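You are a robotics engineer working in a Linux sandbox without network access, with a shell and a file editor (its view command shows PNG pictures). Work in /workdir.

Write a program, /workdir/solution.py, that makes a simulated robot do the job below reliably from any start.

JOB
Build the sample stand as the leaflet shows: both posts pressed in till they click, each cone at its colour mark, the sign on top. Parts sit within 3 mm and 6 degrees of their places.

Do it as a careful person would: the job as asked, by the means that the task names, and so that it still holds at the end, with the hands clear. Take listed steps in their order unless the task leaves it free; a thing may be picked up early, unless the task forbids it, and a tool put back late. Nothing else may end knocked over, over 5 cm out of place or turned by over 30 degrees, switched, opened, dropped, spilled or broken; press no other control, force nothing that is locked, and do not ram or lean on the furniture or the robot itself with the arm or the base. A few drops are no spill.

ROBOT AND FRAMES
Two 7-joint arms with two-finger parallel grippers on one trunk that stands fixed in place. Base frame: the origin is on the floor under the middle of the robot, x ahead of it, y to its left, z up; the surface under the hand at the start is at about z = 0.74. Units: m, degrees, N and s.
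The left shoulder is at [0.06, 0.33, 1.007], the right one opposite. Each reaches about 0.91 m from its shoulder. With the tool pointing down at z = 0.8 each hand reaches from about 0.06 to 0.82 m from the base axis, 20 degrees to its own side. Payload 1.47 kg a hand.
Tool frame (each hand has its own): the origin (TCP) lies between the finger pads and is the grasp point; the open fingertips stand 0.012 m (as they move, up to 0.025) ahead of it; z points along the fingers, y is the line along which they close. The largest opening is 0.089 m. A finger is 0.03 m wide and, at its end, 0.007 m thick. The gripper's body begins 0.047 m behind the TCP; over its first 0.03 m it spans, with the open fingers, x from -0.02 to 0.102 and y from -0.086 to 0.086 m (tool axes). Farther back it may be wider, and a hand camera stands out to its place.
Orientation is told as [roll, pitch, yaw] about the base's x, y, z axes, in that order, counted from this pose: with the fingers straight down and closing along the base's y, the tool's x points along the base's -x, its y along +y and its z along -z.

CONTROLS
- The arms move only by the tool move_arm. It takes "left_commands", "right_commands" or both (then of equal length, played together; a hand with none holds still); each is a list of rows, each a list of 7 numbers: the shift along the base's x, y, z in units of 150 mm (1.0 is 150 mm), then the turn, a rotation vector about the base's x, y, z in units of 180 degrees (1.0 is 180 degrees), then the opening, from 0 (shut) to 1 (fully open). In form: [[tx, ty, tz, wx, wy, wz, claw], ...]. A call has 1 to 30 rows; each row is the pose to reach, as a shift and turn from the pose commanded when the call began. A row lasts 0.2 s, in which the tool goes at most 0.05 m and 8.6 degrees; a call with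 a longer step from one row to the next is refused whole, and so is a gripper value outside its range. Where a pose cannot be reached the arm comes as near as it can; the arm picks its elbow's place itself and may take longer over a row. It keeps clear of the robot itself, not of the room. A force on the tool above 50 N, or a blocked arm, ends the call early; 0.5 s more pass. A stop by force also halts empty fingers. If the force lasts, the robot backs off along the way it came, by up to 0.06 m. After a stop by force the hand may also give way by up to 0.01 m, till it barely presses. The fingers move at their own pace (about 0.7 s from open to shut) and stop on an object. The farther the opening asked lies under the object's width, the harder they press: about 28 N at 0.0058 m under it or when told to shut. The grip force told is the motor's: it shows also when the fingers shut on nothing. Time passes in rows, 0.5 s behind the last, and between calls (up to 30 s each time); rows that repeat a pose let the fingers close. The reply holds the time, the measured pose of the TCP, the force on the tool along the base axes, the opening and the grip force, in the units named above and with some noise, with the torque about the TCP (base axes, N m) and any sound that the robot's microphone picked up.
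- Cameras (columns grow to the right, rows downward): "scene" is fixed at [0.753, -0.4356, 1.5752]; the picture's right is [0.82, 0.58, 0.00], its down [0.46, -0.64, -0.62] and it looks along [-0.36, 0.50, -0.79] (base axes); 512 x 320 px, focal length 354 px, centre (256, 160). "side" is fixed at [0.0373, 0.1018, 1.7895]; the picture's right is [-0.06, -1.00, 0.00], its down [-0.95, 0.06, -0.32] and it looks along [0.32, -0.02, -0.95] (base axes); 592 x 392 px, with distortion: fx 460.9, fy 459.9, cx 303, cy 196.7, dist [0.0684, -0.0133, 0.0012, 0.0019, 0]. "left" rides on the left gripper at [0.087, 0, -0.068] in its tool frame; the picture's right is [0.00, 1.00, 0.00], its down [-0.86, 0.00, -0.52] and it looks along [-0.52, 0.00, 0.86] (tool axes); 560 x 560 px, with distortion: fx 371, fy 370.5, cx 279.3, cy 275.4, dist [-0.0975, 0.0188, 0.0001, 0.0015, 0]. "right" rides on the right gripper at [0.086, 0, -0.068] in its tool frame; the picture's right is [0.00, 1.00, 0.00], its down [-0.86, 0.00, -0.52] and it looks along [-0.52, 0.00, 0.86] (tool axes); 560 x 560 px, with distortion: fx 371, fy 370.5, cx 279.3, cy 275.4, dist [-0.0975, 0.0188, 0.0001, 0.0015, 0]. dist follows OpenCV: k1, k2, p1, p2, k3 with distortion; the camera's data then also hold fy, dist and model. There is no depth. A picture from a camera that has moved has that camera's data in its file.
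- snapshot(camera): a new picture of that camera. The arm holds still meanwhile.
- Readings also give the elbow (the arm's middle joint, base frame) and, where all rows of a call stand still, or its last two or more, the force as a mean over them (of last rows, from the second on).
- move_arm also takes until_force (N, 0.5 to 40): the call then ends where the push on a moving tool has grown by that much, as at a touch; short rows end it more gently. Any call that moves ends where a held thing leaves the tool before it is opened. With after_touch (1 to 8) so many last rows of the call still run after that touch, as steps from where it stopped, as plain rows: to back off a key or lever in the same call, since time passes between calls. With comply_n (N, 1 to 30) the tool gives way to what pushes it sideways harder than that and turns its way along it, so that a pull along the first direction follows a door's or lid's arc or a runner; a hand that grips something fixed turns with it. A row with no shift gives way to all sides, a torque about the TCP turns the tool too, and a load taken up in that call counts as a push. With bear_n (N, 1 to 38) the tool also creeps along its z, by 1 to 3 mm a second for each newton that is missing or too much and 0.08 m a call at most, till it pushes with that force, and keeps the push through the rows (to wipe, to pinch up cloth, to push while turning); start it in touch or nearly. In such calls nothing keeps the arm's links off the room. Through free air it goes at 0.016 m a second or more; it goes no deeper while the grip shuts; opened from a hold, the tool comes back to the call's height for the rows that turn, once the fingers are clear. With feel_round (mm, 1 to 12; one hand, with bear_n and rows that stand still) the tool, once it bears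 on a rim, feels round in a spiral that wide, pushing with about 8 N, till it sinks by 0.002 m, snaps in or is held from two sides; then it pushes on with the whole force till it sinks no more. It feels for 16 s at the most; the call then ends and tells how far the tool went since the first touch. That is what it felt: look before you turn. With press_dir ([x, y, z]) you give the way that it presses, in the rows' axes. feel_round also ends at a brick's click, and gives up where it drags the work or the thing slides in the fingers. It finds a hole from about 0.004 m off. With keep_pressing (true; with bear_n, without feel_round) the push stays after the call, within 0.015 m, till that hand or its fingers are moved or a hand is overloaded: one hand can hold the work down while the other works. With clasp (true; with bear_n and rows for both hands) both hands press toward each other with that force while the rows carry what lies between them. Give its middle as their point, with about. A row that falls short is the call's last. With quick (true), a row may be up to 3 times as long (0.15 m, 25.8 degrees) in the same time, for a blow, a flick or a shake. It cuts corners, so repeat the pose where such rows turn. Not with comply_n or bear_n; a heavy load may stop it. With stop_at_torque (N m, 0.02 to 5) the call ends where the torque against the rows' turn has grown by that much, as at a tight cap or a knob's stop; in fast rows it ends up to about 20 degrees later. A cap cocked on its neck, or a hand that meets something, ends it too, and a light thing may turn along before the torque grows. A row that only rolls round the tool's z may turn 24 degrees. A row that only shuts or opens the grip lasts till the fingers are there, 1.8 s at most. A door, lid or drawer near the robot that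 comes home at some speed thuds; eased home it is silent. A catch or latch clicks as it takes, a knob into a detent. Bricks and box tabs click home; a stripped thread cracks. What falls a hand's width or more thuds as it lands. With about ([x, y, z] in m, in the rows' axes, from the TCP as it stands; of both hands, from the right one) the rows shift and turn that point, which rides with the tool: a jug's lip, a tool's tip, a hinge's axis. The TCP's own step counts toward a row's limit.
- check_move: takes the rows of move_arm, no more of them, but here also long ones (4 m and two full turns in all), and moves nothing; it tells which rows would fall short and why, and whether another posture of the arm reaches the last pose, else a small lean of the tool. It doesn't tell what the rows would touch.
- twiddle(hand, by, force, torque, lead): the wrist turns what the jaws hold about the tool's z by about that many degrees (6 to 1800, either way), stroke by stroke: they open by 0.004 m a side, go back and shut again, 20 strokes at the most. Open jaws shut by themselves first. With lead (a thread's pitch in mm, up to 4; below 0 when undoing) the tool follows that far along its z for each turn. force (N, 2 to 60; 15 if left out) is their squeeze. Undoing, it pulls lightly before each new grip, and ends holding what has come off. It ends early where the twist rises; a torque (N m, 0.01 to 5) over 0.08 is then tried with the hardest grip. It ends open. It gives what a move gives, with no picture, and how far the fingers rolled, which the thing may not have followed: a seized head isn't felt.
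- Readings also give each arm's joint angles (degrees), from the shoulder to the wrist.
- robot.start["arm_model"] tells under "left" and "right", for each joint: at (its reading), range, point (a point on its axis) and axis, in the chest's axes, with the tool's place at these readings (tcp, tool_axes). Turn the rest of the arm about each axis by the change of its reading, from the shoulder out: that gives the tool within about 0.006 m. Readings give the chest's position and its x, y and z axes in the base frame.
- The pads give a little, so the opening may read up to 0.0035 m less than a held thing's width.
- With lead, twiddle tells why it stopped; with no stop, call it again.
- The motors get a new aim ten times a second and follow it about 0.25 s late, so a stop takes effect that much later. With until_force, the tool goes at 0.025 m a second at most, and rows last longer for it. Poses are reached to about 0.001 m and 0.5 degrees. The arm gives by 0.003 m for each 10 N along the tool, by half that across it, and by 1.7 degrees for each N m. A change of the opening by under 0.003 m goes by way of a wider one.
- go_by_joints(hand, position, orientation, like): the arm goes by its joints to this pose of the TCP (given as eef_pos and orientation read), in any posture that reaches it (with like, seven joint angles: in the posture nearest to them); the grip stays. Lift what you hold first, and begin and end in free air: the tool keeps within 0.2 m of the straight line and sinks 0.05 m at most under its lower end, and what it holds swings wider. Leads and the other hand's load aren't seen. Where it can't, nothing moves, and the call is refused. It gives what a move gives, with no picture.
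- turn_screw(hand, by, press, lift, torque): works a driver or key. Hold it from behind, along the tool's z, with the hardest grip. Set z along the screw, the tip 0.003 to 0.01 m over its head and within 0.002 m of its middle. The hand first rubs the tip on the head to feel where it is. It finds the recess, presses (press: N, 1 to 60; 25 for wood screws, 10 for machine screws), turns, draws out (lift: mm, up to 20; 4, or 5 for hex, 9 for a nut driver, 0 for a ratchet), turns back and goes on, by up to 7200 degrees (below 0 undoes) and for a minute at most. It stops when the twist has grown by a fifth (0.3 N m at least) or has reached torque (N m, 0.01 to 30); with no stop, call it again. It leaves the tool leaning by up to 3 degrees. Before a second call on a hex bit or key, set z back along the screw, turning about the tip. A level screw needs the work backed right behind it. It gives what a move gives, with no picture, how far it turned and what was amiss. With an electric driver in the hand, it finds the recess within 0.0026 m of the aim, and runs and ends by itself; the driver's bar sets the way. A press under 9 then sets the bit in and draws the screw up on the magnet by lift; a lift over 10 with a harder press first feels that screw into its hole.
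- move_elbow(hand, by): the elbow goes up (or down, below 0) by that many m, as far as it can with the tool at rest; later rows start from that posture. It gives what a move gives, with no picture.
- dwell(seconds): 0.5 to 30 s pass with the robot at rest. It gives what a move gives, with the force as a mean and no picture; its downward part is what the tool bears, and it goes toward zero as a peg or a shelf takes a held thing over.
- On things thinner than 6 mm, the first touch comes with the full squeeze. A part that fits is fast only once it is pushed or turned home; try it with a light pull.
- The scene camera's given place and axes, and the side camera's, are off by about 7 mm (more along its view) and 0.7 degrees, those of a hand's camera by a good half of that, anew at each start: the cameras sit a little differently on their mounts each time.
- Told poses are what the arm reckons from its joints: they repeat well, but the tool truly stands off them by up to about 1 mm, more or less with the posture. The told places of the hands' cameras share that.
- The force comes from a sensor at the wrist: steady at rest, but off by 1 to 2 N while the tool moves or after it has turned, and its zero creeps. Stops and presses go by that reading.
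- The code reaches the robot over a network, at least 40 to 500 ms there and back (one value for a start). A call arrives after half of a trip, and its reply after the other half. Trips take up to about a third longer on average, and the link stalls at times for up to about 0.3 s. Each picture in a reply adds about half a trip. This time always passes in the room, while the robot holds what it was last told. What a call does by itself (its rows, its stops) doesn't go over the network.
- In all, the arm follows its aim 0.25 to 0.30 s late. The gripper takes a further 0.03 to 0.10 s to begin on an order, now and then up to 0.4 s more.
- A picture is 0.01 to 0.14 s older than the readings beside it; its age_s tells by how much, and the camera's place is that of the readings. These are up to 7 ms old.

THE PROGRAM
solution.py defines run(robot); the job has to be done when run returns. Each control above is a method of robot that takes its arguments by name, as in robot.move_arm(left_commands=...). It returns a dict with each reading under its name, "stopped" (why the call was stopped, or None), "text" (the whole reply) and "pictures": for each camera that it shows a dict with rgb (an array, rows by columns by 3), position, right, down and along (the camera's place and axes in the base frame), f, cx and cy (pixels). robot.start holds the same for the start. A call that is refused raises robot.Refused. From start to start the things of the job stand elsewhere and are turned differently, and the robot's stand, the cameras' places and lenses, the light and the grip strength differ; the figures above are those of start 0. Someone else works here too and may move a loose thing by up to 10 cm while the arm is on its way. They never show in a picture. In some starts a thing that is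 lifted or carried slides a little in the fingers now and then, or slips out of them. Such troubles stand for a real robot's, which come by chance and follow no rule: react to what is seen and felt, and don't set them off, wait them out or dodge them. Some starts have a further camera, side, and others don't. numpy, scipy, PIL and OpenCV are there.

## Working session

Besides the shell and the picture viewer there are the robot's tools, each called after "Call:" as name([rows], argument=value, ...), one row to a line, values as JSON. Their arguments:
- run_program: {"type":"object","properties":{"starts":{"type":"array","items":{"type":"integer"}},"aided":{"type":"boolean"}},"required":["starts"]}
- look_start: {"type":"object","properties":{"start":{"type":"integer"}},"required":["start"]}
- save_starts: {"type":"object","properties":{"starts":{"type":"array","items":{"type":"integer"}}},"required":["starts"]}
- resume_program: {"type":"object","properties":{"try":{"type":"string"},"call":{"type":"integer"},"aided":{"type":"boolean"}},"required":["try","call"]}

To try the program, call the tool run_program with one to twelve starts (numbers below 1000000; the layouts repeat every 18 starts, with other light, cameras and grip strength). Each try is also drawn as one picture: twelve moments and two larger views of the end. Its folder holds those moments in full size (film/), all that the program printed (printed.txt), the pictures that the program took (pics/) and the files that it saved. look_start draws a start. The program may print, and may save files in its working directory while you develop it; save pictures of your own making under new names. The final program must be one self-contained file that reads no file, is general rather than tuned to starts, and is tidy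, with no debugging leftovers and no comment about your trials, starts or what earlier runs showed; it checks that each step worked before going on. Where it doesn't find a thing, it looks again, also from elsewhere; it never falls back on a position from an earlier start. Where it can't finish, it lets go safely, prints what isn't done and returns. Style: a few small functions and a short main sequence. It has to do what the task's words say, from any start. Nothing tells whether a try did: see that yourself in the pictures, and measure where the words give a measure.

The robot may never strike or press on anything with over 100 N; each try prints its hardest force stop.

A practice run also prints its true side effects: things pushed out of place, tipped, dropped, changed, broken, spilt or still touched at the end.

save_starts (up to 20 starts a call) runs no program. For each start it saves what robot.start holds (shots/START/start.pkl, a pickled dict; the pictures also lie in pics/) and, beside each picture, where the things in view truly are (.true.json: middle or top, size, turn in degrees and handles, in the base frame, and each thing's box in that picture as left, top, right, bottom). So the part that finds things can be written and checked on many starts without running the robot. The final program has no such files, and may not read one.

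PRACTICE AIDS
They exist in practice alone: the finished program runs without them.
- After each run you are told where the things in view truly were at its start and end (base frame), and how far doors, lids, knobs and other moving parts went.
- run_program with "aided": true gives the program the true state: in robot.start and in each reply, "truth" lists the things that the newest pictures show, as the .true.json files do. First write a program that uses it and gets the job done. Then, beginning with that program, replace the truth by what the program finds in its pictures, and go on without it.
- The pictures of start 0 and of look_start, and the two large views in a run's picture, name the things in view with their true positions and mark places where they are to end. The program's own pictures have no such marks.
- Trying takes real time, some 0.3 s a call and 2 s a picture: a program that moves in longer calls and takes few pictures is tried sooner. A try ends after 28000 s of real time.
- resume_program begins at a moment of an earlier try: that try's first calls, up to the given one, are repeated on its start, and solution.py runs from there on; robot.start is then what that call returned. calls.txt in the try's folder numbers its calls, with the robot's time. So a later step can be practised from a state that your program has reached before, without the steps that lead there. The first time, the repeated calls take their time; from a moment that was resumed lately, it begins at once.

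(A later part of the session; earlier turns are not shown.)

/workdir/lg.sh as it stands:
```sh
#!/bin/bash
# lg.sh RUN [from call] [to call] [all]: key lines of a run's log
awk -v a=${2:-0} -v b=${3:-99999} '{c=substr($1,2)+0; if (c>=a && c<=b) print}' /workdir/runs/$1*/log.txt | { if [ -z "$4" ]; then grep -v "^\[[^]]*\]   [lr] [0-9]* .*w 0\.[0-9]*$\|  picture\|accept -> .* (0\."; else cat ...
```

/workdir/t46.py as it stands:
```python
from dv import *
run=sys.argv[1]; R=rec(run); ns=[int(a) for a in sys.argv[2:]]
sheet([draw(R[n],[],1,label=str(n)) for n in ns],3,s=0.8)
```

View /workdir/runs/035_start44/film.png

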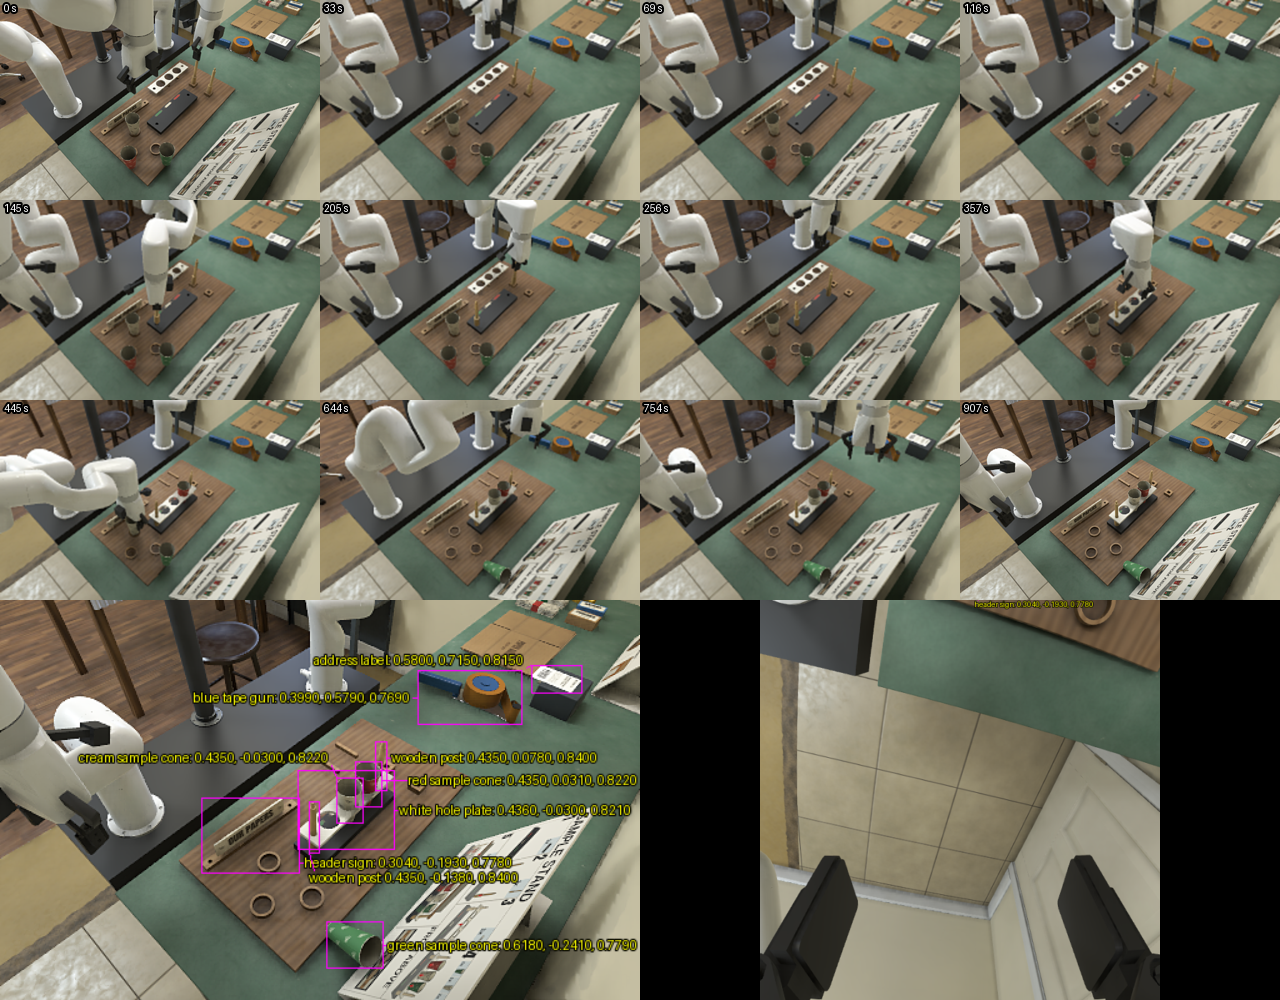

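View /workdir/runs/035_start45/film.png

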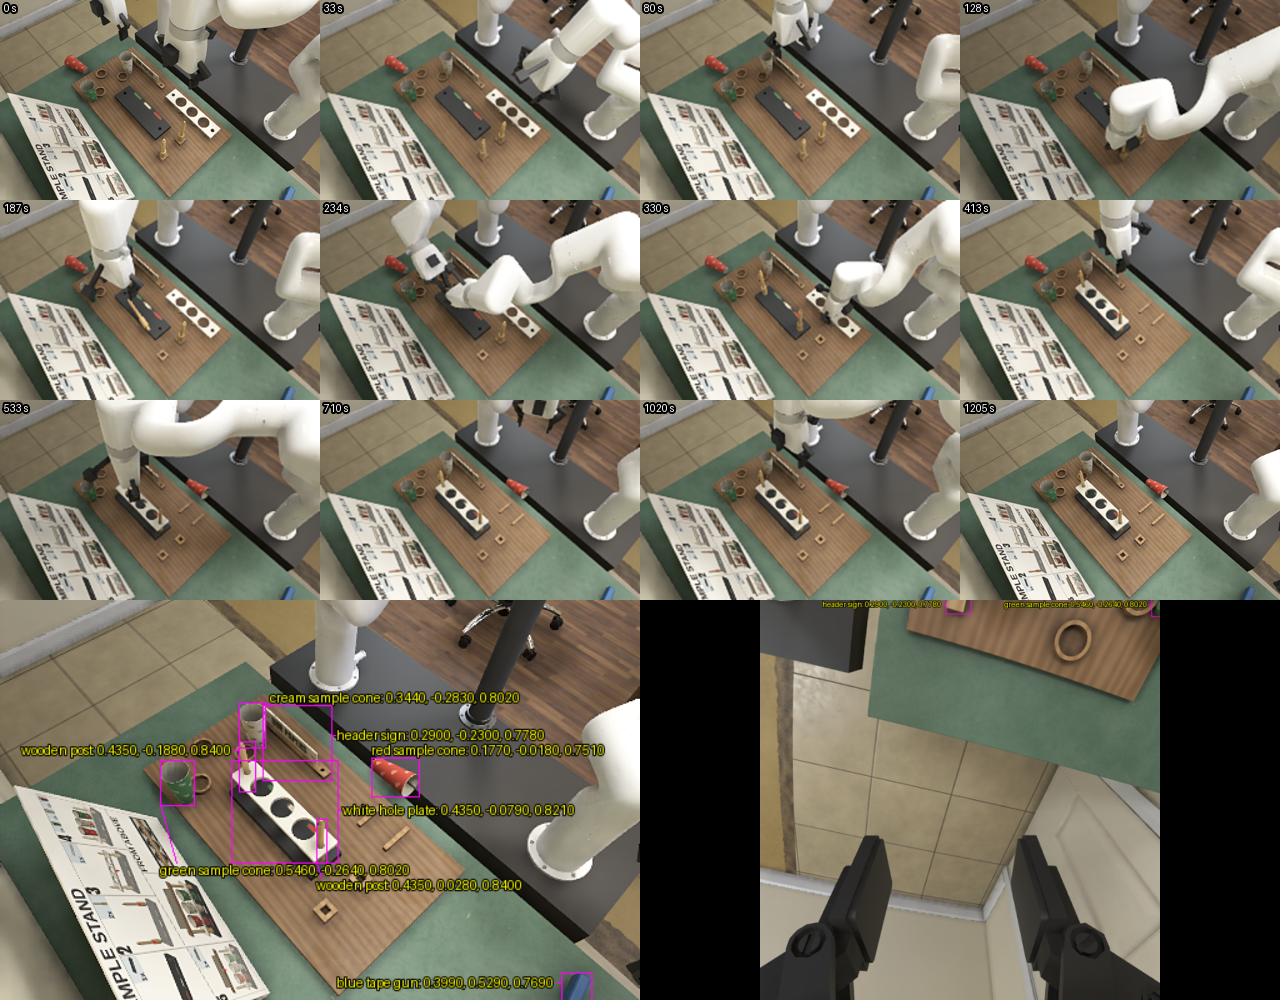

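```bash
cd /workdir && W=200 ./lg.sh 035_start45 226 256 all | grep -v "accept\|SIGN\|BASE"; W=200 ./lg.sh 035_start45 256 430 all | grep  "plan_pick\|uf4\|uf3\|uf8\|bear\|TROUBLE"; cat t47.py; cat dv.py
```

```text
[226]   l 12  [0.3757, -0.0828, 1.0495] [0.0, 0.2, 2.8] F [0.6, -0.5, -0.2] w 0.0888
[227]   picture 64
[228] plan_pick -> left grip 4 (0.1769,-0.0286,0.7658) tilt0.5 yaw88.3
[229]   l 16  [0.1766, -0.0292, 0.8257] [0.2, -0.6, 88.0] F [0.4, -0.2, -0.2] w 0.0888
[230]   l 1  [0.1766, -0.0292, 0.8257] [0.2, -0.6, 88.0] F [0.4, -0.3, -0.1] w 0.0628
[231]   picture 65
[231] track -> CONE (0.1783,-0.0142,0.7508) tilt79.3 yaw82.5 share 0.85 views 1.0
[232]   l 5 uf5 [0.1785, -0.0317, 0.8179] [-0.5, -4.8, 90.5] F [0.1, 0.5, 0.0] w 0.0628
[233]   l 16 uf4 [0.1774, -0.0271, 0.7659] [-0.2, -4.5, 90.5] F [0.4, -0.2, 0.0] w 0.0628
[234]   picture 66
[234] track -> CONE (0.1782,-0.0142,0.7508) tilt79.3 yaw88.7 share 0.86 views 0.9
[235]   l 4  [0.1777, -0.031, 0.8164] [-0.2, -4.5, 90.5] F [-0.2, -0.2, 0.1] w 0.0628
[235] take TROUBLE the fingers met something on their way
[236]   l 20  [0.1222, 0.0069, 1.0495] [0.0, -0.1, -20.9] F [-0.3, -0.5, 0.0] w 0.0628
[237]   l 1  [0.1222, 0.007, 1.0494] [0.0, -0.2, -20.8] F [-0.1, -0.5, -0.1] w 0.0888
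[238]   picture 67
[238] track -> CONE (0.1790,-0.0150,0.7508) tilt79.3 yaw88.6 share 0.73 views 1.0
[239]   l 16  [0.1569, -0.0699, 1.0506] [-0.1, 0.0, 68.5] F [0.1, -0.5, 0.0] w 0.0888
[240]   picture 68
[240] track -> CONE (0.4353,-0.0173,0.8222) yaw-89.9 share 0.23 views 0.6
[241]   l 13  [0.2159, -0.0607, 1.05] [0.0, 0.2, 129.2] F [0.3, -0.5, 0.1] w 0.0888
[242]   picture 69
[242] track -> CONE (0.4347,-0.0173,0.8222) yaw-89.9 share 0.55 views 0.1
[243]   l 18  [0.1257, -0.0446, 1.0499] [-0.2, 0.1, 29.2] F [0.1, -0.4, 0.2] w 0.0888
[244]   picture 70
[244] track -> CONE (0.1782,-0.0167,0.7517) tilt82.7 yaw88.4 share 0.81 views 1.0
[244] is_seated -> False [  -1.6 -257.5  -70.6]
[245]   l 12  [0.3761, -0.0828, 1.05] [-0.1, -0.2, 2.1] F [0.0, -0.5, -0.3] w 0.0888
[246]   picture 71
[247] plan_pick -> left grip 14 (0.1772,-0.0517,0.7608) tilt1.3 yaw88.4
[248]   l 16  [0.1769, -0.0527, 0.8203] [0.3, -1.1, 88.5] F [0.1, -0.4, 0.1] w 0.0888
[249]   l 1  [0.1769, -0.0528, 0.8204] [0.3, -1.1, 88.5] F [0.3, -0.3, 0.0] w 0.0568
[250]   picture 72
[250] track -> CONE (0.1783,-0.0133,0.7531) tilt82.6 yaw90.5 share 0.72 views 1.0
[251]   l 3 uf5 [0.1782, -0.0501, 0.8171] [-0.1, -1.5, 90.1] F [-0.4, 0.0, 0.2] w 0.0568
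[252]   l 15 uf4 [0.1782, -0.0482, 0.7667] [-0.4, -1.8, 90.5] F [-0.1, -0.3, 0.0] w 0.0568
[253]   picture 73
[253] track -> CONE (0.1784,-0.0129,0.7533) tilt82.5 yaw88.5 share 0.55 views 0.9
[254]   l 4  [0.178, -0.05, 0.8172] [-0.4, -1.8, 90.5] F [0.2, -0.4, -0.1] w 0.0568
[254] take TROUBLE the fingers met something on their way
[255]   l 20  [0.1228, 0.008, 1.05] [-0.1, 0.2, -21.2] F [0.0, -0.3, -0.3] w 0.0568
[256]   l 1  [0.1226, 0.0083, 1.0499] [-0.1, 0.2, -21.2] F [0.4, -0.6, 0.0] w 0.0888
[277] plan_pick -> left grip 24 (0.1739,-0.0675,0.7644) tilt0.3 yaw87.6
[282]   l 15 uf4 [0.1787, -0.0701, 0.7684] [-0.3, -4.8, 90.7] F [0.2, -0.1, 0.2] w 0.054
[284] take TROUBLE the fingers met something on their way
[294] plan_pick -> left grip 34 (0.1784,-0.0056,0.7662) tilt0.6 yaw92.1
[298]   l 24 uf3 [0.177, -0.0216, 0.7979] [-0.1, -0.2, 0.2] F [0.1, 0.1, 0.6] w 0.0 STOP 23 (left hand): the force on the tool changed
[299]   l 17 {'bear_n': 4, 'comply_n': 12} [0.2167, -0.0214, 0.7914] [-0.1, -0.1, 0.3] F [-0.2, -0.1, 0.3] w 0.0
[306] plan_pick -> left grip 4 (0.1785,-0.0273,0.7626) tilt1.0 yaw86.7
[311]   l 16 uf4 [0.1786, -0.0292, 0.7665] [-0.5, -4.5, 90.4] F [-0.4, 0.1, 0.3] w 0.0628
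[313] take TROUBLE the fingers met something on their way
[323] plan_pick -> left grip 14 (0.1796,-0.0521,0.7600) tilt0.7 yaw91.9
[328]   l 16 uf4 [0.1786, -0.0534, 0.7676] [0.1, -5.0, 90.4] F [0.0, 0.0, 0.3] w 0.0576
[330] take TROUBLE the fingers met something on their way
[340] plan_pick -> left grip 24 (0.1802,-0.0696,0.7589) tilt0.8 yaw92.0
[345]   l 15 uf4 [0.1792, -0.0705, 0.768] [-0.1, -5.1, 90.6] F [-0.5, -0.2, 0.0] w 0.0536
[347] take TROUBLE the fingers met something on their way
[357] plan_pick -> left grip 34 (0.1784,-0.0064,0.7658) tilt0.9 yaw91.9
[361]   l 24 uf3 [0.1771, -0.0224, 0.7993] [-0.3, -0.1, 29.9] F [0.3, -0.7, 0.6] w 0.0 STOP 22 (left hand): the force on the tool changed
[362]   l 17 {'bear_n': 4, 'comply_n': 12} [0.212, -0.0019, 0.794] [0.1, 0.0, 30.0] F [-0.1, -0.3, 0.2] w 0.0
[373] plan_pick -> left grip 4 (0.1789,-0.0252,0.7633) tilt0.8 yaw93.2
[378]   l 15 uf4 [0.178, -0.0261, 0.7665] [0.0, -4.7, 91.5] F [0.4, 0.1, -0.4] w 0.062
[380] take TROUBLE the fingers met something on their way
[390] plan_pick -> left grip 14 (0.1797,-0.0491,0.7607) tilt0.6 yaw92.7
[395]   l 15 uf4 [0.1788, -0.0508, 0.7672] [0.2, -5.0, 91.3] F [0.0, -0.2, 0.1] w 0.0568
[397] take TROUBLE the fingers met something on their way
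[409] plan_pick -> left grip 24 (0.1762,-0.0704,0.7608) tilt0.8 yaw89.1
[414]   l 15 uf4 [0.179, -0.0703, 0.7682] [-0.4, -4.9, 91.2] F [0.2, 0.1, -0.3] w 0.054
[416] take TROUBLE the fingers met something on their way
[423] mount TROUBLE the cone 1 could not be put in its place
from dv import *
from t15 import FR
def cell_at(P):
    c=Cell(FR(0))
    for a in c.arms: a.tool=a.home; a.reaches=lambda w: True
    for t in [c.base,c.leaflet,*c.parts]:
        for n,T,s in P.r['known']:
            if n==t.name: t.pose,t.seated=T,s
    for t in c.parts:
        if t.seated: c.join(t)
    return c
if __name__=='__main__':
    run,name=sys.argv[1:3]; R=rec(run); ns=[int(a) for a in sys.argv[3:]]; ps=[R[n] for n in ns]
    c=cell_at(ps[-1]); th=[t for t in c.parts if t.name==name][0]; others=c.known(th); ims=[]
    for finder in (find_standing,find_fallen):
      for lying in (0,1):
        t0=time.time(); S=sorted(finder(ps,th.shape,th.kind.rests[lying],others),key=lambda s:-s.share)[:3]
        for s in S:
            b=Body(th.shape,s.pose)
            print(finder.__name__,lying,fm(s.pose),f'{s.share:.2f}/{s.views:.1f}',has_room(c,th,s.pose,others),round(lowest(b),3),[(o.name,round(clearance(b,[o]),3)) for o in others if clearance(b,[o])<0.005])
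        if finder is find_fallen: ims+= [draw(P,[(th.shape,S[0].pose)],1,label=f'{P.n} {lying}') for P in ps]
    sheet(ims,len(ps),s=0.8)
import glob,json,pickle,sys,time,os
exec(''.join(open(f).read() for f in sorted(glob.glob('/workdir/src/[a-y]_*.py'))))
R0=np.diag([-1.,1,-1])
def toolpose(r,h):
    T=np.eye(4); T[:3,:3]=Rotation.from_euler('xyz',r[h+'_orientation'],degrees=True).as_matrix()@R0; T[:3,3]=r[h+'_eef_pos']; return T
NOM=pose((0.0865,0,-0.0677),(-24.39,-24.39,87.58))
def newmount(m): return m if m[0,3]>0.05 else NOM@m
def loadp(path,mount=np.eye(4)):
    r=pickle.load(open(path,'rb')); h,p=list(r['pictures'].items())[0]; q=r['readings']
    P=Picture(p,toolpose(q,h),q[h+'_opening'],newmount(mount)); P.raw=p['rgb']; P.truth=r.get('truth'); return P
def loads(s,h,mount=np.eye(4)):
    r=pickle.load(open(f'/workdir/shots/{s}/start.pkl','rb')); p=r['pictures'][h]
    P=Picture(p,toolpose(r,h),r[h+'_opening'],newmount(mount)); P.raw=p['rgb']; th={}
    for f in glob.glob(f'/workdir/shots/{s}/pics/*.true.json'):
        for t in json.load(open(f))['things']: th[(t['name'],tuple(t['centre']))]=t
    P.truth=list(th.values()); return P
def draw(P,items,k=1,flip=True,col=(0,255,255),label=''):
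    im=cv2.resize(np.ascontiguousarray(P.raw[...,::-1]),None,fx=k,fy=k,interpolation=cv2.INTER_CUBIC)
    for sh,T in items:
        i,px,n=P.outline(sh,T,150*k); ok=P.shows(apply(T,sh.points[i]))
        for u,o in zip(px,ok):
            if abs(u).max()<2000: cv2.circle(im,tuple(int(v) for v in ((u+0.5)*k-0.5)*16),10*(1+(k>1)),col if o else (255,0,0),-1,cv2.LINE_AA,4)
    im=im[::-1,::-1].copy() if flip else im
    cv2.putText(im,label,(5,im.shape[0]-8),0,0.55,(255,255,0),1)
    return im
def sheet(ims,n=3,path='/workdir/v/a.png',s=1):
    ims=list(ims)
    while len(ims)%n: ims.append(ims[0]*0)
    im=np.vstack([np.hstack(ims[i:i+n]) for i in range(0,len(ims),n)])
    cv2.imwrite(path,cv2.resize(im,None,fx=s,fy=s,interpolation=cv2.INTER_AREA))
def rec(run,mount=None):
    out={}
    for r in pickle.load(open(glob.glob(f'/workdir/runs/{run}*/rec.pkl')[0],'rb')):
        d=dict(r['data']); d['rgb']=cv2.imdecode(d['png'],1)
        P=Picture(d,r['tool'],r['opening'],newmount(r['mount'] if mount is None else mount)); P.raw=d['rgb']; P.r=r; P.n=r['n']; out[r['n']]=P
    return out
def fm(T): return f"({T[0,3]:.4f},{T[1,3]:.4f},{T[2,3]:.4f}) tilt{norm(lean_of(T[:3,2])):.1f} yaw{np.degrees(np.arctan2(T[1,0],T[0,0])):.2f}"
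def shape_of(name): return {'base':BASE,'leaf':LEAFLET,'post':POST,'hole':PLATE,'cone':CONE,'sign':SIGN}[name[:4]]
def show(P,extra=(),k=1):
    items=[(shape_of(n),T) for n,T,_ in P.r['known'] if T is not None]
    return draw(P,list(extra) or items,k,label=str(P.n))
```

```bash
cd /workdir && python t46.py 035_start44 66 67 68 73 75 76
```

```text
(no output)
```

View /workdir/v/a.png

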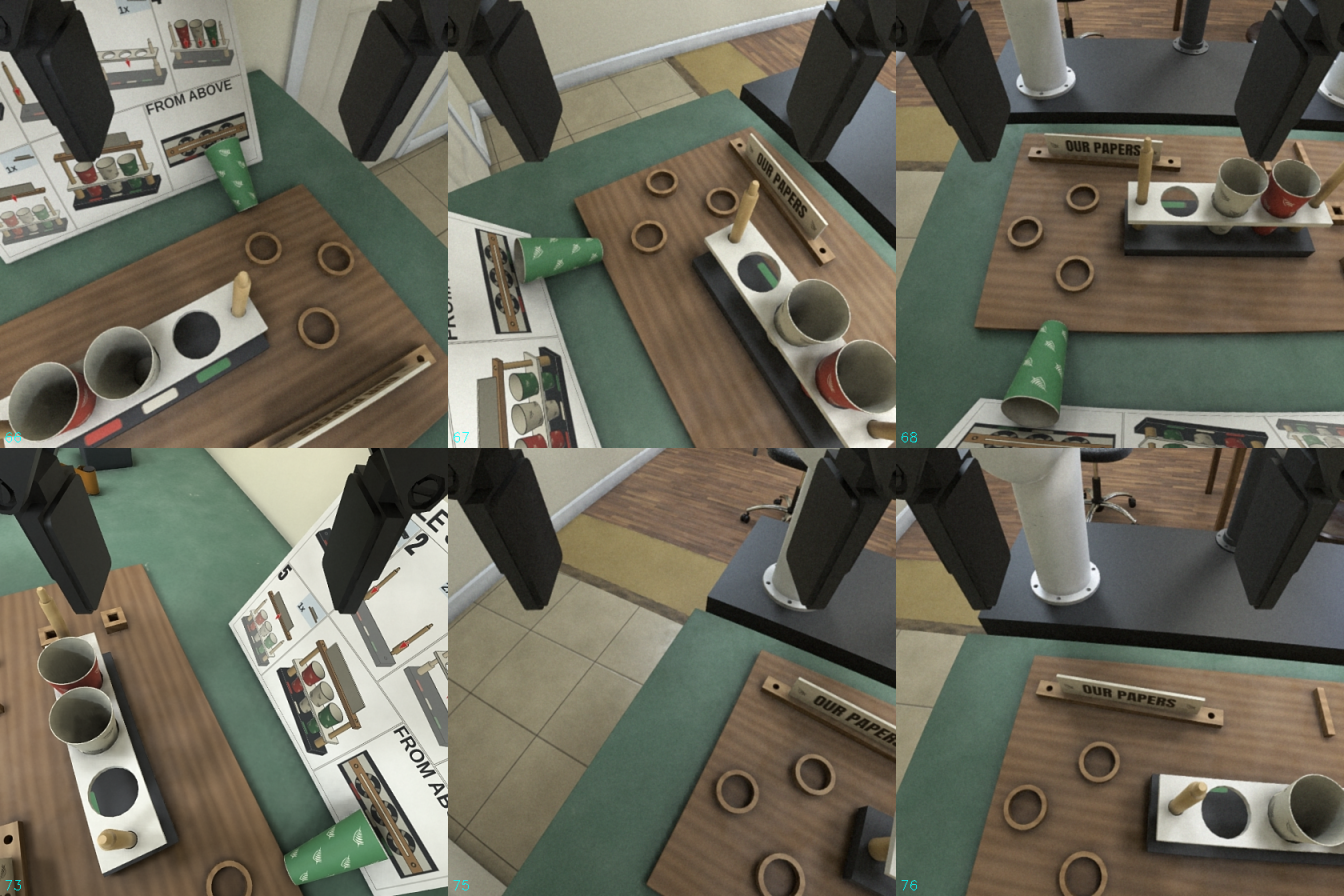

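```bash
cd /workdir && python t47.py 035_start44 "cone 3" 66 67 68; cat t48.py; cat t50.py; cat bm.sh; nproc
```

```text
find_standing 0 (0.4232,-0.1785,0.7904) tilt0.1 yaw1.50 0.24/2.4 True 0.74 [('base', np.float64(-0.001))]
find_standing 0 (0.4760,-0.1844,0.7897) tilt0.3 yaw4.46 0.18/2.8 True 0.74 []
find_standing 0 (0.6445,-0.2189,0.7884) tilt0.7 yaw-4.47 0.18/2.9 True 0.738 [('leaflet', np.float64(-0.009))]
find_standing 1 (0.6281,-0.2476,0.7645) tilt83.5 yaw-1.92 0.38/2.1 True 0.743 [('leaflet', np.float64(-0.016))]
find_standing 1 (0.6150,-0.2415,0.7742) tilt83.5 yaw-11.30 0.35/2.7 True 0.752 [('leaflet', np.float64(-0.01))]
find_standing 1 (0.5075,-0.2472,0.7637) tilt83.5 yaw-95.65 0.32/3.0 True 0.742 []
find_fallen 0 (0.4964,-0.2249,0.7092) tilt15.3 yaw21.81 0.39/3.0 False 0.657 []
find_fallen 0 (0.5085,-0.2206,0.7672) tilt25.3 yaw17.97 0.38/3.0 False 0.715 []
find_fallen 0 (0.5085,-0.2206,0.7672) tilt25.3 yaw17.97 0.38/3.0 False 0.715 []
find_fallen 1 (0.4218,-0.3226,0.7368) tilt58.3 yaw10.20 0.42/3.0 False 0.697 []
find_fallen 1 (0.5231,-0.2162,0.7908) tilt156.0 yaw-159.75 0.40/3.0 True 0.734 []
find_fallen 1 (0.4009,-0.3231,0.7363) tilt67.1 yaw37.53 0.39/3.0 False 0.702 []
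"""collect fall events: (run, part, first picture, pictures till found, pose found)"""
from dv import *
import re
ev=[]
for d in sorted(glob.glob('runs/*/log.txt')):
    run=d.split('/')[1]
    if int(run[:3])<13 or not os.path.exists(f'runs/{run}/rec.pkl'): continue
    L=open(d).read().split('\n')
    R=None; part=None; i=0
    while i<len(L):
        l=L[i]
        if '=====' in l: part=l.split('= ')[-1]
        if 'TROUBLE it slipped' in l and 'TROUBLE it slipped' not in L[i-1]:
            pics=[]; j=i; found=None
            while j<len(L):
                m=re.search(r'  picture (\d+)',L[j])
                if m: pics.append(int(m[1]))
                if 'is_seated' in L[j] or 'nowhere' in L[j]: break
                j+=1
            R=R or pickle.load(open(f'runs/{run}/rec.pkl','rb'))
            T=None
            if j<len(L) and 'is_seated' in L[j] and pics[-1]<len(R):
                T=next((T for n,T,s in R[pics[-1]]['known'] if n==part),None)
            ev.append(dict(run=run,part=part,pics=pics,T=T)); print(len(ev)-1,run,part,pics[:1],len(pics),T is not None and fm(T))
        i+=1
pickle.dump(ev,open('falls.pkl','wb'))
"""benchmark of the fallen search: t50.py variant-file part(0/1)"""
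from t47 import *
import t47
ev=pickle.load(open('falls.pkl','rb'))
def same(th,A,B):
    if apart(A,B)>0.008: return False
    return abs(A[:3,0]@B[:3,0])>0.98 and A[:3,2]@B[:3,2]>0.9 if th.kind.turns is not ROUND else A[:3,2]@B[:3,2]>0.97
def cases(ks):
    for k in ks:
        e=ev[k]; R=rec(e['run'])
        sets=[e['pics'][:2]] if len(e['pics'])<=3 else [e['pics'][max(0,i-2):i+1] for i in range(1,min(6,len(e['pics'])-1))]
        for ns in sets:
            ps=[R[n] for n in ns if R[n].r['side']==R[ns[-1]].r['side']]
            if len(ps)<2: continue
            c=cell_at(R[min(max(R),ns[-1]+1)]); th=[t for t in c.parts if t.name==e['part']][0]; th.pose=None
            yield k,e,ns,ps,c,th
if __name__=='__main__':
    exec(open(sys.argv[1]).read()); ks=eval(sys.argv[2]); ok=0; n=0; T0=time.time()
    for k,e,ns,ps,c,th in cases(ks):
        others=c.known(th); t0=time.time(); lying=int(abs(e['T'][2,2])<0.75)
        S=sorted([s for s in find_fallen(ps,th.shape,th.kind.rests[lying],others) if s.views>1.1 and has_room(c,th,s.pose,others)],key=lambda s:-s.share)
        good=[s for s in S if same(th,s.pose,e['T'])]; bad=[s for s in S if not same(th,s.pose,e['T'])]
        r=bool(good) and good[0].share>0.58 and S[0] is good[0]; ok+=r; n+=1
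        print(k,th.name,ns,'OK ' if r else '-- ',good and f'{good[0].share:.2f}/{good[0].views:.1f}','bad',bad and f'{bad[0].share:.2f}',f'{time.time()-t0:.0f}s',flush=True)
    print('total',ok,n,round(time.time()-T0))
#!/bin/bash
cd /workdir; HARD=${2:-$(cat hard.txt)}; export OMP_NUM_THREADS=1 OPENBLAS_NUM_THREADS=1
python t50.py $1.py "$HARD[0::2]" > b_$1a.txt 2>&1 & python t50.py $1.py "$HARD[1::2]" > b_$1b.txt 2>&1; wait; cat b_$1a.txt b_$1b.txt | grep -v OK
2
```

View /workdir/v/a.png

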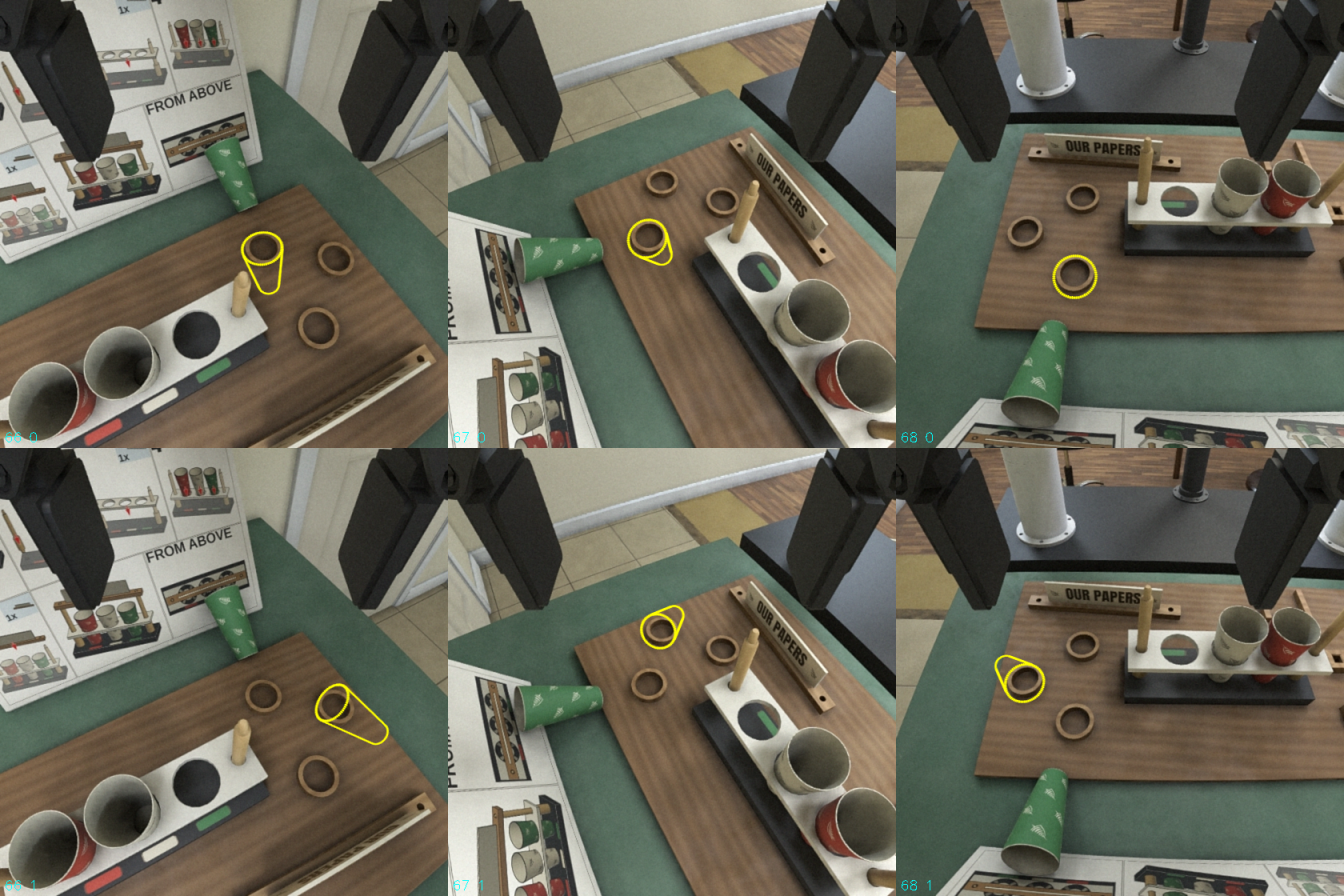

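```bash
cd /workdir && grep -n "DROP\|=====" runs/035_start34/log.txt | head -20; n=$(grep "===== cone 3" runs/035_start34/log.txt | head -1 | sed 's/^\[\([0-9]*\).*/\1/'); W=170 ./lg.sh 035_start34 $((n)) $((n+190)) all | grep  "picture\|cone 3\|DROP\|plan_pick\|TROUBLE\|STOP\|track -> CONE (0.[67]" | head -150
```

```text
73:[34 87s cpu36] mount =========== post 1
96:[49 128s cpu38] DROP post 1 0.83 (0.4353,-0.0882,0.8731) tilt0.0 yaw-45.0
240:[104 264s cpu100] mount =========== post 2
262:[118 282s cpu102] DROP post 2 0.21 (0.4154,0.1829,0.8752) tilt0.1 yaw1.0
343:[160 348s cpu108] mount =========== hole plate
392:[186 395s cpu112] mount =========== cone 3
748:[396 799s cpu158] DROP cone 3 0.4 (0.4437,0.0631,0.9605) tilt48.2 yaw-11.6
878:[453 972s cpu250] mount =========== cone 1
941:[484 1028s cpu259] DROP cone 1 0.3 (0.4165,-0.2577,0.9934) tilt0.1 yaw-41.0
1028:[522 1108s cpu267] mount =========== cone 2
1078:[546 1149s cpu273] mount =========== cone 3
1092:[548 1152s cpu273] mount =========== cone 1
1102:[550 1155s cpu274] mount =========== cone 2
1116:[552 1157s cpu274] mount =========== sign
1136:[566 1175s cpu276] DROP sign 0.94 (0.3553,0.0199,0.9674) tilt0.0 yaw90.0
[186]   picture 51
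[186] mount =========== cone 3
[188]   picture 52
[188] track -> CONE (0.6460,-0.1076,0.7607) tilt84.7 yaw15.1 share 0.88 views 0.8
[188] accept -> cone 3 (0.6460,-0.1076,0.7607) tilt84.7 yaw15.1 of 0.88/0.8
[189] plan_pick -> left grip 26 (0.5899,-0.1227,0.7739) tilt19.3 yaw15.1
[192]   picture 53
[192] track -> CONE (0.6454,-0.1077,0.7610) tilt84.8 yaw15.1 share 0.80 views 0.8
[194]   l 15 uf4 [0.5882, -0.1237, 0.7775] [0.4, -19.0, 15.0] F [-0.3, 0.4, 0.8] w 0.054 STOP 15 (left hand): the force on the tool changed
[195]   picture 54
[195] track -> CONE (0.6451,-0.1080,0.7609) tilt84.7 yaw15.0 share 0.78 views 0.9
[196] take TROUBLE the fingers met something on their way
[199]   picture 55
[199] track -> CONE (0.6453,-0.1078,0.7610) tilt84.7 yaw15.1 share 0.90 views 0.8
[199] accept -> cone 3 (0.6453,-0.1078,0.7610) tilt84.7 yaw15.1 of 0.90/0.8
[201]   picture 56
[202] plan_pick -> left grip 20 (0.5990,-0.1201,0.7770) tilt34.3 yaw14.9
[205]   picture 57
[205] track -> CONE (0.6454,-0.1079,0.7615) tilt84.8 yaw15.2 share 0.84 views 0.8
[208]   picture 58
[208] track -> CONE (0.6462,-0.1075,0.7621) tilt84.0 yaw15.5 share 0.83 views 0.9
[213]   picture 59
[218]   picture 60
[222]   picture 61
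[223] take TROUBLE it is no longer where it was
[223] hand_over TROUBLE it is no longer where it was
[225]   picture 62
[228]   picture 63
[232]   picture 64
[233] take TROUBLE it is no longer where it was
[233] hand_over TROUBLE it is no longer where it was
[236]   picture 65
[239]   picture 66
[243]   picture 67
[244] take TROUBLE it is no longer where it was
[244] hand_over TROUBLE it is no longer where it was
[247]   picture 68
[250]   picture 69
[253]   picture 70
[254] take TROUBLE it is no longer where it was
[254] hand_over TROUBLE it is no longer where it was
[256]   picture 71
[259]   picture 72
[262]   picture 73
[263] take TROUBLE it is no longer where it was
[263] hand_over TROUBLE it is no longer where it was
[265]   picture 74
[268]   picture 75
[271]   picture 76
[272] take TROUBLE it is no longer where it was
[272] hand_over TROUBLE it is no longer where it was
[273] travel TROUBLE the arm did not get where it was sent
[275]   l 26 uf3 [0.6504, -0.0308, 0.9747] [-3.0, -69.0, -111.6] F [-0.4, 0.1, 0.2] w 0.0351 STOP 9 (left hand): the force on the tool changed 
[277] set_aside TROUBLE the arm did not get where it was sent
[278] travel TROUBLE the arm did not get where it was sent
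[285]   picture 77
[285] track -> CONE (0.6123,-0.0979,0.9768) tilt69.3 yaw-107.7 share 0.28 views 0.9
[285] accept -> cone 3 False of 0.28/0.9
[287]   picture 78
[287] accept -> cone 3 False of 0.11/0.7
[287] accept -> cone 3 False of 0.41/1.3 0.40/1.0 0.35/1.2 0.32/1.3 0.23/2.0
[287] accept -> cone 3 (0.5987,-0.0568,0.7610) tilt83.6 yaw-79.6 of 0.91/2.0 0.49/1.4 0.42/2.0 0.39/1.6 0.32/2.0
[289]   picture 79
[289] accept -> cone 3 (0.5989,-0.0570,0.7610) tilt83.6 yaw-79.6 of 0.83/1.0
[292]   picture 80
[293] plan_pick -> right grip 58 (0.6011,-0.1159,0.7824) tilt34.7 yaw-66.4
[296]   picture 81
[298]   r 16 uf4 [0.5959, -0.1203, 0.7906] [31.4, 16.8, -66.2] F [-0.3, 0.1, 0.6] w 0.0735 STOP 13 (right hand): the force on the tool change
[299]   picture 82
[300] take TROUBLE the fingers met something on their way
[303]   picture 83
[303] accept -> cone 3 (0.5977,-0.0561,0.7626) tilt84.1 yaw-79.4 of 0.83/1.0
[305]   picture 84
[306] plan_pick -> right grip 16 (0.5853,-0.0165,0.7762) tilt24.9 yaw-83.0
[309]   picture 85
[311]   r 16 uf4 [0.5841, -0.015, 0.7839] [15.7, -19.3, -83.0] F [-0.5, -0.6, 1.1] w 0.0576 STOP 14 (right hand): the force on the tool change
[312]   picture 86
[313] take TROUBLE the fingers met something on their way
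[316]   picture 87
[316] accept -> cone 3 (0.5982,-0.0564,0.7626) tilt84.1 yaw-79.0 of 0.84/1.0
[318]   picture 88
[319] plan_pick -> right grip 26 (0.5826,-0.0002,0.7746) tilt24.8 yaw-83.0
[322]   picture 89
[324]   r 15 uf4 [0.5805, 0.0023, 0.7843] [15.8, -19.0, -83.3] F [-0.4, -0.3, 0.5] w 0.054 STOP 13 (right hand): the force on the tool change
[325]   picture 90
[326] take TROUBLE the fingers met something on their way
[329]   picture 91
[329] accept -> cone 3 (0.5983,-0.0564,0.7614) tilt84.3 yaw-78.9 of 0.83/1.0
[331]   picture 92
[332] plan_pick -> right grip 40 (0.5881,-0.0573,0.7789) tilt45.2 yaw-95.7
[336]   r 24 uf3 [0.6001, -0.0529, 0.8059] [0.3, -0.1, 0.1] F [-0.1, 0.1, 0.4] w 0.0 STOP 24 (right hand): the force on the tool change
[341]   picture 93
[341] accept -> cone 3 False of 0.42/1.0
[343]   picture 94
[343] accept -> cone 3 False of 0.20/0.6
[343] accept -> cone 3 False of 0.39/1.1 0.35/1.2 0.23/2.0 0.22/2.0 0.22/2.0
[343] accept -> cone 3 (0.6241,-0.0562,0.7608) tilt84.1 yaw-83.2 of 0.80/1.4 0.50/1.2 0.37/1.6 0.37/1.8 0.33/2.0
[345]   picture 95
[345] track -> CONE (0.6245,-0.0563,0.7608) tilt84.1 yaw-83.2 share 0.81 views 0.8
[345] accept -> cone 3 (0.6245,-0.0563,0.7608) tilt84.1 yaw-83.2 of 0.81/0.8
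[348]   picture 96
[349] plan_pick -> right grip 58 (0.6313,-0.1142,0.7841) tilt20.1 yaw-83.3
[352]   picture 97
[352] track -> CONE (0.6242,-0.0561,0.7607) tilt84.1 yaw-83.1 share 0.88 views 0.7
[355]   picture 98
[355] track -> CONE (0.6241,-0.0561,0.7603) tilt84.1 yaw-83.1 share 0.87 views 0.7
[360]   picture 99
[363]   picture 100
[368]   picture 101
[371]   picture 102
```

```bash
cd /workdir && W=220 ./lg.sh 035_start34 205 236 all | grep -v "accept"; echo ...; W=220 ./lg.sh 035_start34 268 285 all | grep -v "accept"; python t46.py 035_start34 58 59 60 61 64 76; sed -n '/^--- 273 /,/^--- 279 /p' runs/035_start34/text.txt | grep -v "^right" | cut -c1-260
```

```text
[205]   picture 57
[205] track -> CONE (0.6454,-0.1079,0.7615) tilt84.8 yaw15.2 share 0.84 views 0.8
[206]   l 3 uf5 [0.5693, -0.1282, 0.8233] [0.1, -34.1, 14.9] F [-0.2, 0.0, 0.0] w 0.0567
[207]   l 15 uf4 [0.6016, -0.1193, 0.7739] [0.0, -34.2, 15.0] F [-0.1, 0.0, -0.3] w 0.0567
[208]   picture 58
[208] track -> CONE (0.6462,-0.1075,0.7621) tilt84.0 yaw15.5 share 0.83 views 0.9
[209]   l 3 uf8 [0.5991, -0.1199, 0.7768] [0.2, -35.3, 14.9] F [-0.2, 0.2, -0.1] w 0.0567 the left wrist leant on something, up to 6 N
[210]   l 1  [0.5989, -0.12, 0.7771] [0.2, -35.3, 14.9] F [0.0, -0.1, 0.0] w 0.0351
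[211]   l 18 uf8 [0.5902, -0.1544, 0.7857] [0.2, -35.3, 14.9] F [0.1, -0.1, 0.1] w 0.0351
[212]   l 4  [0.5909, -0.1544, 0.8254] [0.2, -35.3, 14.9] F [0.1, 0.1, -0.2] w 0.0351
[213]   picture 59
[213] track_held -> CONE (0.6410,-0.1412,0.7939) tilt102.9 yaw-176.9 share 0.95 views 0.6 moved(tool) [ 6.5 -0.3 14.9] [-1.6 19.2  2.1]
[213] hand_over 
[215]   l 17  [0.5521, -0.0521, 0.9331] [-14.4, 13.1, 86.7] F [0.0, 0.1, -2.8] w 0.0351
[216]   l 17  [0.5071, 0.0711, 0.9545] [41.7, -8.5, 174.5] F [1.1, 2.8, -2.4] w 0.0351
[217]   l 16  [0.4718, 0.1671, 0.9699] [-2.3, -68.7, -112.5] F [1.8, 5.1, 0.3] w 0.0351
[218]   picture 60
[218] track_held -> CONE (0.4461,0.1121,0.9724) tilt69.6 yaw-109.7 share 0.87 views 0.6 moved(tool) [-0.3 -0.2  0. ] [-0.  0. -0.]
[220]   r 19  [0.4043, 0.0227, 1.009] [4.8, 69.6, -110.0] F [0.1, 0.7, -0.5] w 0.0345
[221]   r 1  [0.4043, 0.0227, 1.009] [4.8, 69.6, -110.0] F [0.1, 0.7, -0.6] w 0.0723
[222]   picture 61
[222] track -> CONE (0.4463,0.1115,0.9722) tilt69.5 yaw-109.5 share 0.22 views 1.0
[223]   r 4  [0.3843, -0.0197, 1.0268] [4.8, 69.6, -110.0] F [0.1, 0.8, -0.4] w 0.0723
[223] take TROUBLE it is no longer where it was
[223] hand_over TROUBLE it is no longer where it was
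[224]   r 19  [0.32, -0.47, 1.08] [0.0, -0.2, -74.8] F [0.3, 0.5, -0.3] w 0.0723
[225]   picture 62
[225] track_held -> CONE (0.4467,0.1132,0.9720) tilt69.3 yaw-109.8 share 0.94 views 0.6 moved(tool) [ 0.8  0.  -1.1] [ 0.2 -0.2  0.1]
[225] hand_over 
[227]   l 5  [0.4715, 0.166, 0.9711] [-3.6, -68.8, -111.3] F [1.9, 5.0, 0.8] w 0.0351
[228]   picture 63
[228] track_held -> CONE (0.4464,0.1121,0.9733) tilt69.2 yaw-111.1 share 0.94 views 0.6 moved(tool) [0. 0. 0.] [-0.  0. -0.]
[230]   r 22  [0.3662, -0.2043, 1.0421] [-36.4, 7.7, 164.8] F [0.0, 0.1, -0.7] w 0.0723
[231]   r 21  [0.4043, 0.0233, 1.011] [-3.4, -69.4, 68.4] F [0.3, 0.3, 0.0] w 0.0723
[232]   picture 64
[232] track -> CONE (0.4392,0.1050,0.9737) tilt69.1 yaw-115.3 share 0.40 views 1.0
[233]   r 4  [0.384, -0.0194, 1.0287] [-3.4, -69.4, 68.4] F [0.3, 0.4, -0.1] w 0.0723
[233] take TROUBLE it is no longer where it was
[233] hand_over TROUBLE it is no longer where it was
[234]   r 22  [0.3499, -0.2621, 1.0556] [-28.9, 14.9, 179.8] F [0.2, 0.5, -0.2] w 0.0723
[235]   r 21  [0.3205, -0.4694, 1.0803] [0.3, 0.0, -74.7] F [0.3, 0.5, -0.4] w 0.0723
[236]   picture 65
[236] track_held -> CONE (0.4464,0.1120,0.9733) tilt69.2 yaw-111.1 share 0.93 views 0.6 moved(tool) [-0.  -0.   0.1] [-0.  0. -0.]
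[236] hand_over 
...
[268]   picture 75
[268] track_held -> CONE (0.4458,0.1111,0.9732) tilt68.9 yaw-109.8 share 0.94 views 0.6 moved(tool) [-0. -0.  0.] [ 0. -0.  0.]
[270]   r 19  [0.4046, 0.0228, 1.0106] [4.5, 69.0, -110.4] F [0.0, 1.0, -0.3] w 0.0723
[271]   picture 76
[271] track -> CONE (0.4463,0.1101,0.9729) tilt68.9 yaw-109.8 share 0.19 views 1.0
[272]   r 4  [0.3843, -0.0195, 1.0288] [4.5, 69.1, -110.4] F [-0.1, 1.0, -0.3] w 0.0723
[272] take TROUBLE it is no longer where it was
[272] hand_over TROUBLE it is no longer where it was
[273]   l 21  [0.6502, -0.0304, 1.0725] [-2.9, -69.1, -111.8] F [2.3, 5.1, 0.2] w 0.0351
[273] travel TROUBLE the arm did not get where it was sent
[274]   l 26 uf3 [0.6495, -0.0306, 0.9943] [-2.8, -69.1, -111.8] F [0.3, 0.0, -0.1] w 0.0351
[275]   l 26 uf3 [0.6504, -0.0308, 0.9747] [-3.0, -69.0, -111.6] F [-0.4, 0.1, 0.2] w 0.0351 STOP 9 (left hand): the force on the tool changed 
[276]   l 1  [0.6505, -0.0311, 0.9751] [-3.0, -69.0, -112.0] F [-1.0, -0.2, 0.6] w 0.0471 heard: thud
[277]   l 4  [0.6696, 0.0116, 0.992] [-2.9, -69.1, -112.1] F [-0.3, -0.1, -0.1] w 0.0471
[277] set_aside TROUBLE the arm did not get where it was sent
[278]   l 20  [0.6681, 0.0119, 1.0153] [-2.9, -69.3, -111.7] F [-0.5, -0.1, -0.1] w 0.0471
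[278] travel TROUBLE the arm did not get where it was sent
[279]   l 1  [0.668, 0.0118, 1.0153] [-2.9, -69.3, -111.7] F [-0.3, 0.0, -0.1] w 0.0885
[280]   l 0 {'position': [0.38, 0.4, 1.08], 'orientation': [0, 0, 45]} [0.38, 0.4004, 1.0793] [0.2, -0.1, 45.1] F [-1.7, -4.6, -1.7] w 0.0885
[281]   l 9  [0.32, 0.4695, 1.0811] [-0.2, 0.2, 74.6] F [-1.9, -4.1, -2.1] w 0.0885
[282]   r 13  [0.4914, -0.0423, 1.0399] [23.9, 17.8, -60.0] F [-0.1, 0.8, 0.1] w 0.0723
[283]   r 12  [0.5716, -0.0577, 1.051] [0.2, 0.3, -26.6] F [0.1, 0.5, -0.1] w 0.0723
[284]   r 1  [0.5716, -0.0577, 1.051] [0.2, 0.3, -26.6] F [0.1, 0.6, -0.1] w 0.0885
[285]   picture 77
[285] track -> CONE (0.6123,-0.0979,0.9768) tilt69.3 yaw-107.7 share 0.28 views 0.9
--- 273 move_arm
clock: 553.8
left_eef_pos: [0.6502, -0.0304, 1.0725]
left_orientation: [-2.9, -69.1, -111.8]
left_wrist_force: [2.3, 5.1, 0.2]
left_ft_torque: [-0.36, 0.15, 0.18]
left_opening: 0.0351
left_finger_force: 27.9
left_joint angles: [-163.6, -70.7, 135.6, 18.0, 111.5, 111.8, 89.4]
left_elbow: [0.3469, 0.284, 1.0689]
left hand out of reach, approached as far as the arm can: row 12 (row 12: the arm is stretched; short by 0.031 m and 0.0 degrees)
left joints allow a turn about the tool's z of: [270.0, -90.0]
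--- 274 move_arm
clock: 559.6
left_eef_pos: [0.6495, -0.0306, 0.9943]
left_orientation: [-2.8, -69.1, -111.8]
left_wrist_force: [0.3, 0.0, -0.1]
left_ft_torque: [0.01, 0.01, -0.03]
left_opening: 0.0351
left_finger_force: 27.9
left_joint angles: [-150.3, -68.2, 124.3, 44.1, 114.0, 115.9, 73.5]
left_elbow: [0.327, 0.227, 1.088]
left joints allow a turn about the tool's z of: [250.0, -100.0]
--- 275 move_arm
clock: 562.0
left_eef_pos: [0.6504, -0.0308, 0.9747]
left_orientation: [-3.0, -69.0, -111.6]
left_wrist_force: [-0.4, 0.1, 0.2]
left_ft_torque: [0.06, 0.0, 0.05]
left_opening: 0.0351
left_finger_force: 28.1
left_joint angles: [-149.7, -69.4, 124.3, 45.4, 113.9, 115.4, 71.6]
left_elbow: [0.3279, 0.2241, 1.0821]
left joints allow a turn about the tool's z of: [250.0, -100.0]
stopped in row 9 (left hand): the force on the tool changed by as much as was asked; the commanded pose now lies on the row's line, as far along as the tool got
--- 276 move_arm
clock: 563.0
left_eef_pos: [0.6505, -0.0311, 0.9751]
left_orientation: [-3.0, -69.0, -112.0]
left_wrist_force: [-1.0, -0.2, 0.6]
left_mean force: [-0.78, -0.02, 0.41]
left_ft_torque: [0.04, -0.02, 0.1]
left_opening: 0.0471
left_finger_force: 0.0
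left_joint angles: [-150.5, -70.0, 124.4, 43.7, 114.1, 115.5, 72.2]
left_elbow: [0.33, 0.227, 1.0789]
left joints allow a turn about the tool's z of: [250.0, -100.0]
heard: thud
--- 277 move_arm
clock: 564.6
left_eef_pos: [0.6696, 0.0116, 0.992]
left_orientation: [-2.9, -69.1, -112.1]
left_wrist_force: [-0.3, -0.1, -0.1]
left_mean force: [-0.27, -0.33, 0.45]
left_ft_torque: [-0.01, -0.01, 0.03]
left_opening: 0.0471
left_finger_force: 0.1
left_joint angles: [-164.9, -76.7, 126.0, 21.7, 118.7, 115.6, 80.7]
left_elbow: [0.3529, 0.295, 1.044]
left joints allow a turn about the tool's z of: [260.0, -90.0]
--- 278 move_arm
clock: 566.5
left_eef_pos: [0.6681, 0.0119, 1.0153]
left_orientation: [-2.9, -69.3, -111.7]
left_wrist_force: [-0.5, -0.1, -0.1]
left_ft_torque: [-0.01, -0.01, 0.05]
left_opening: 0.0471
left_finger_force: 0.0
left_joint angles: [-164.4, -74.7, 124.9, 22.7, 120.0, 116.4, 82.4]
left_elbow: [0.351, 0.2931, 1.055]
left hand out of reach, approached as far as the arm can: row 1 (row 1: the arm is stretched; short by 0.012 m and 0.0 degrees)
left joints allow a turn about the tool's z of: [260.0, -90.0]
--- 279 move_arm
```

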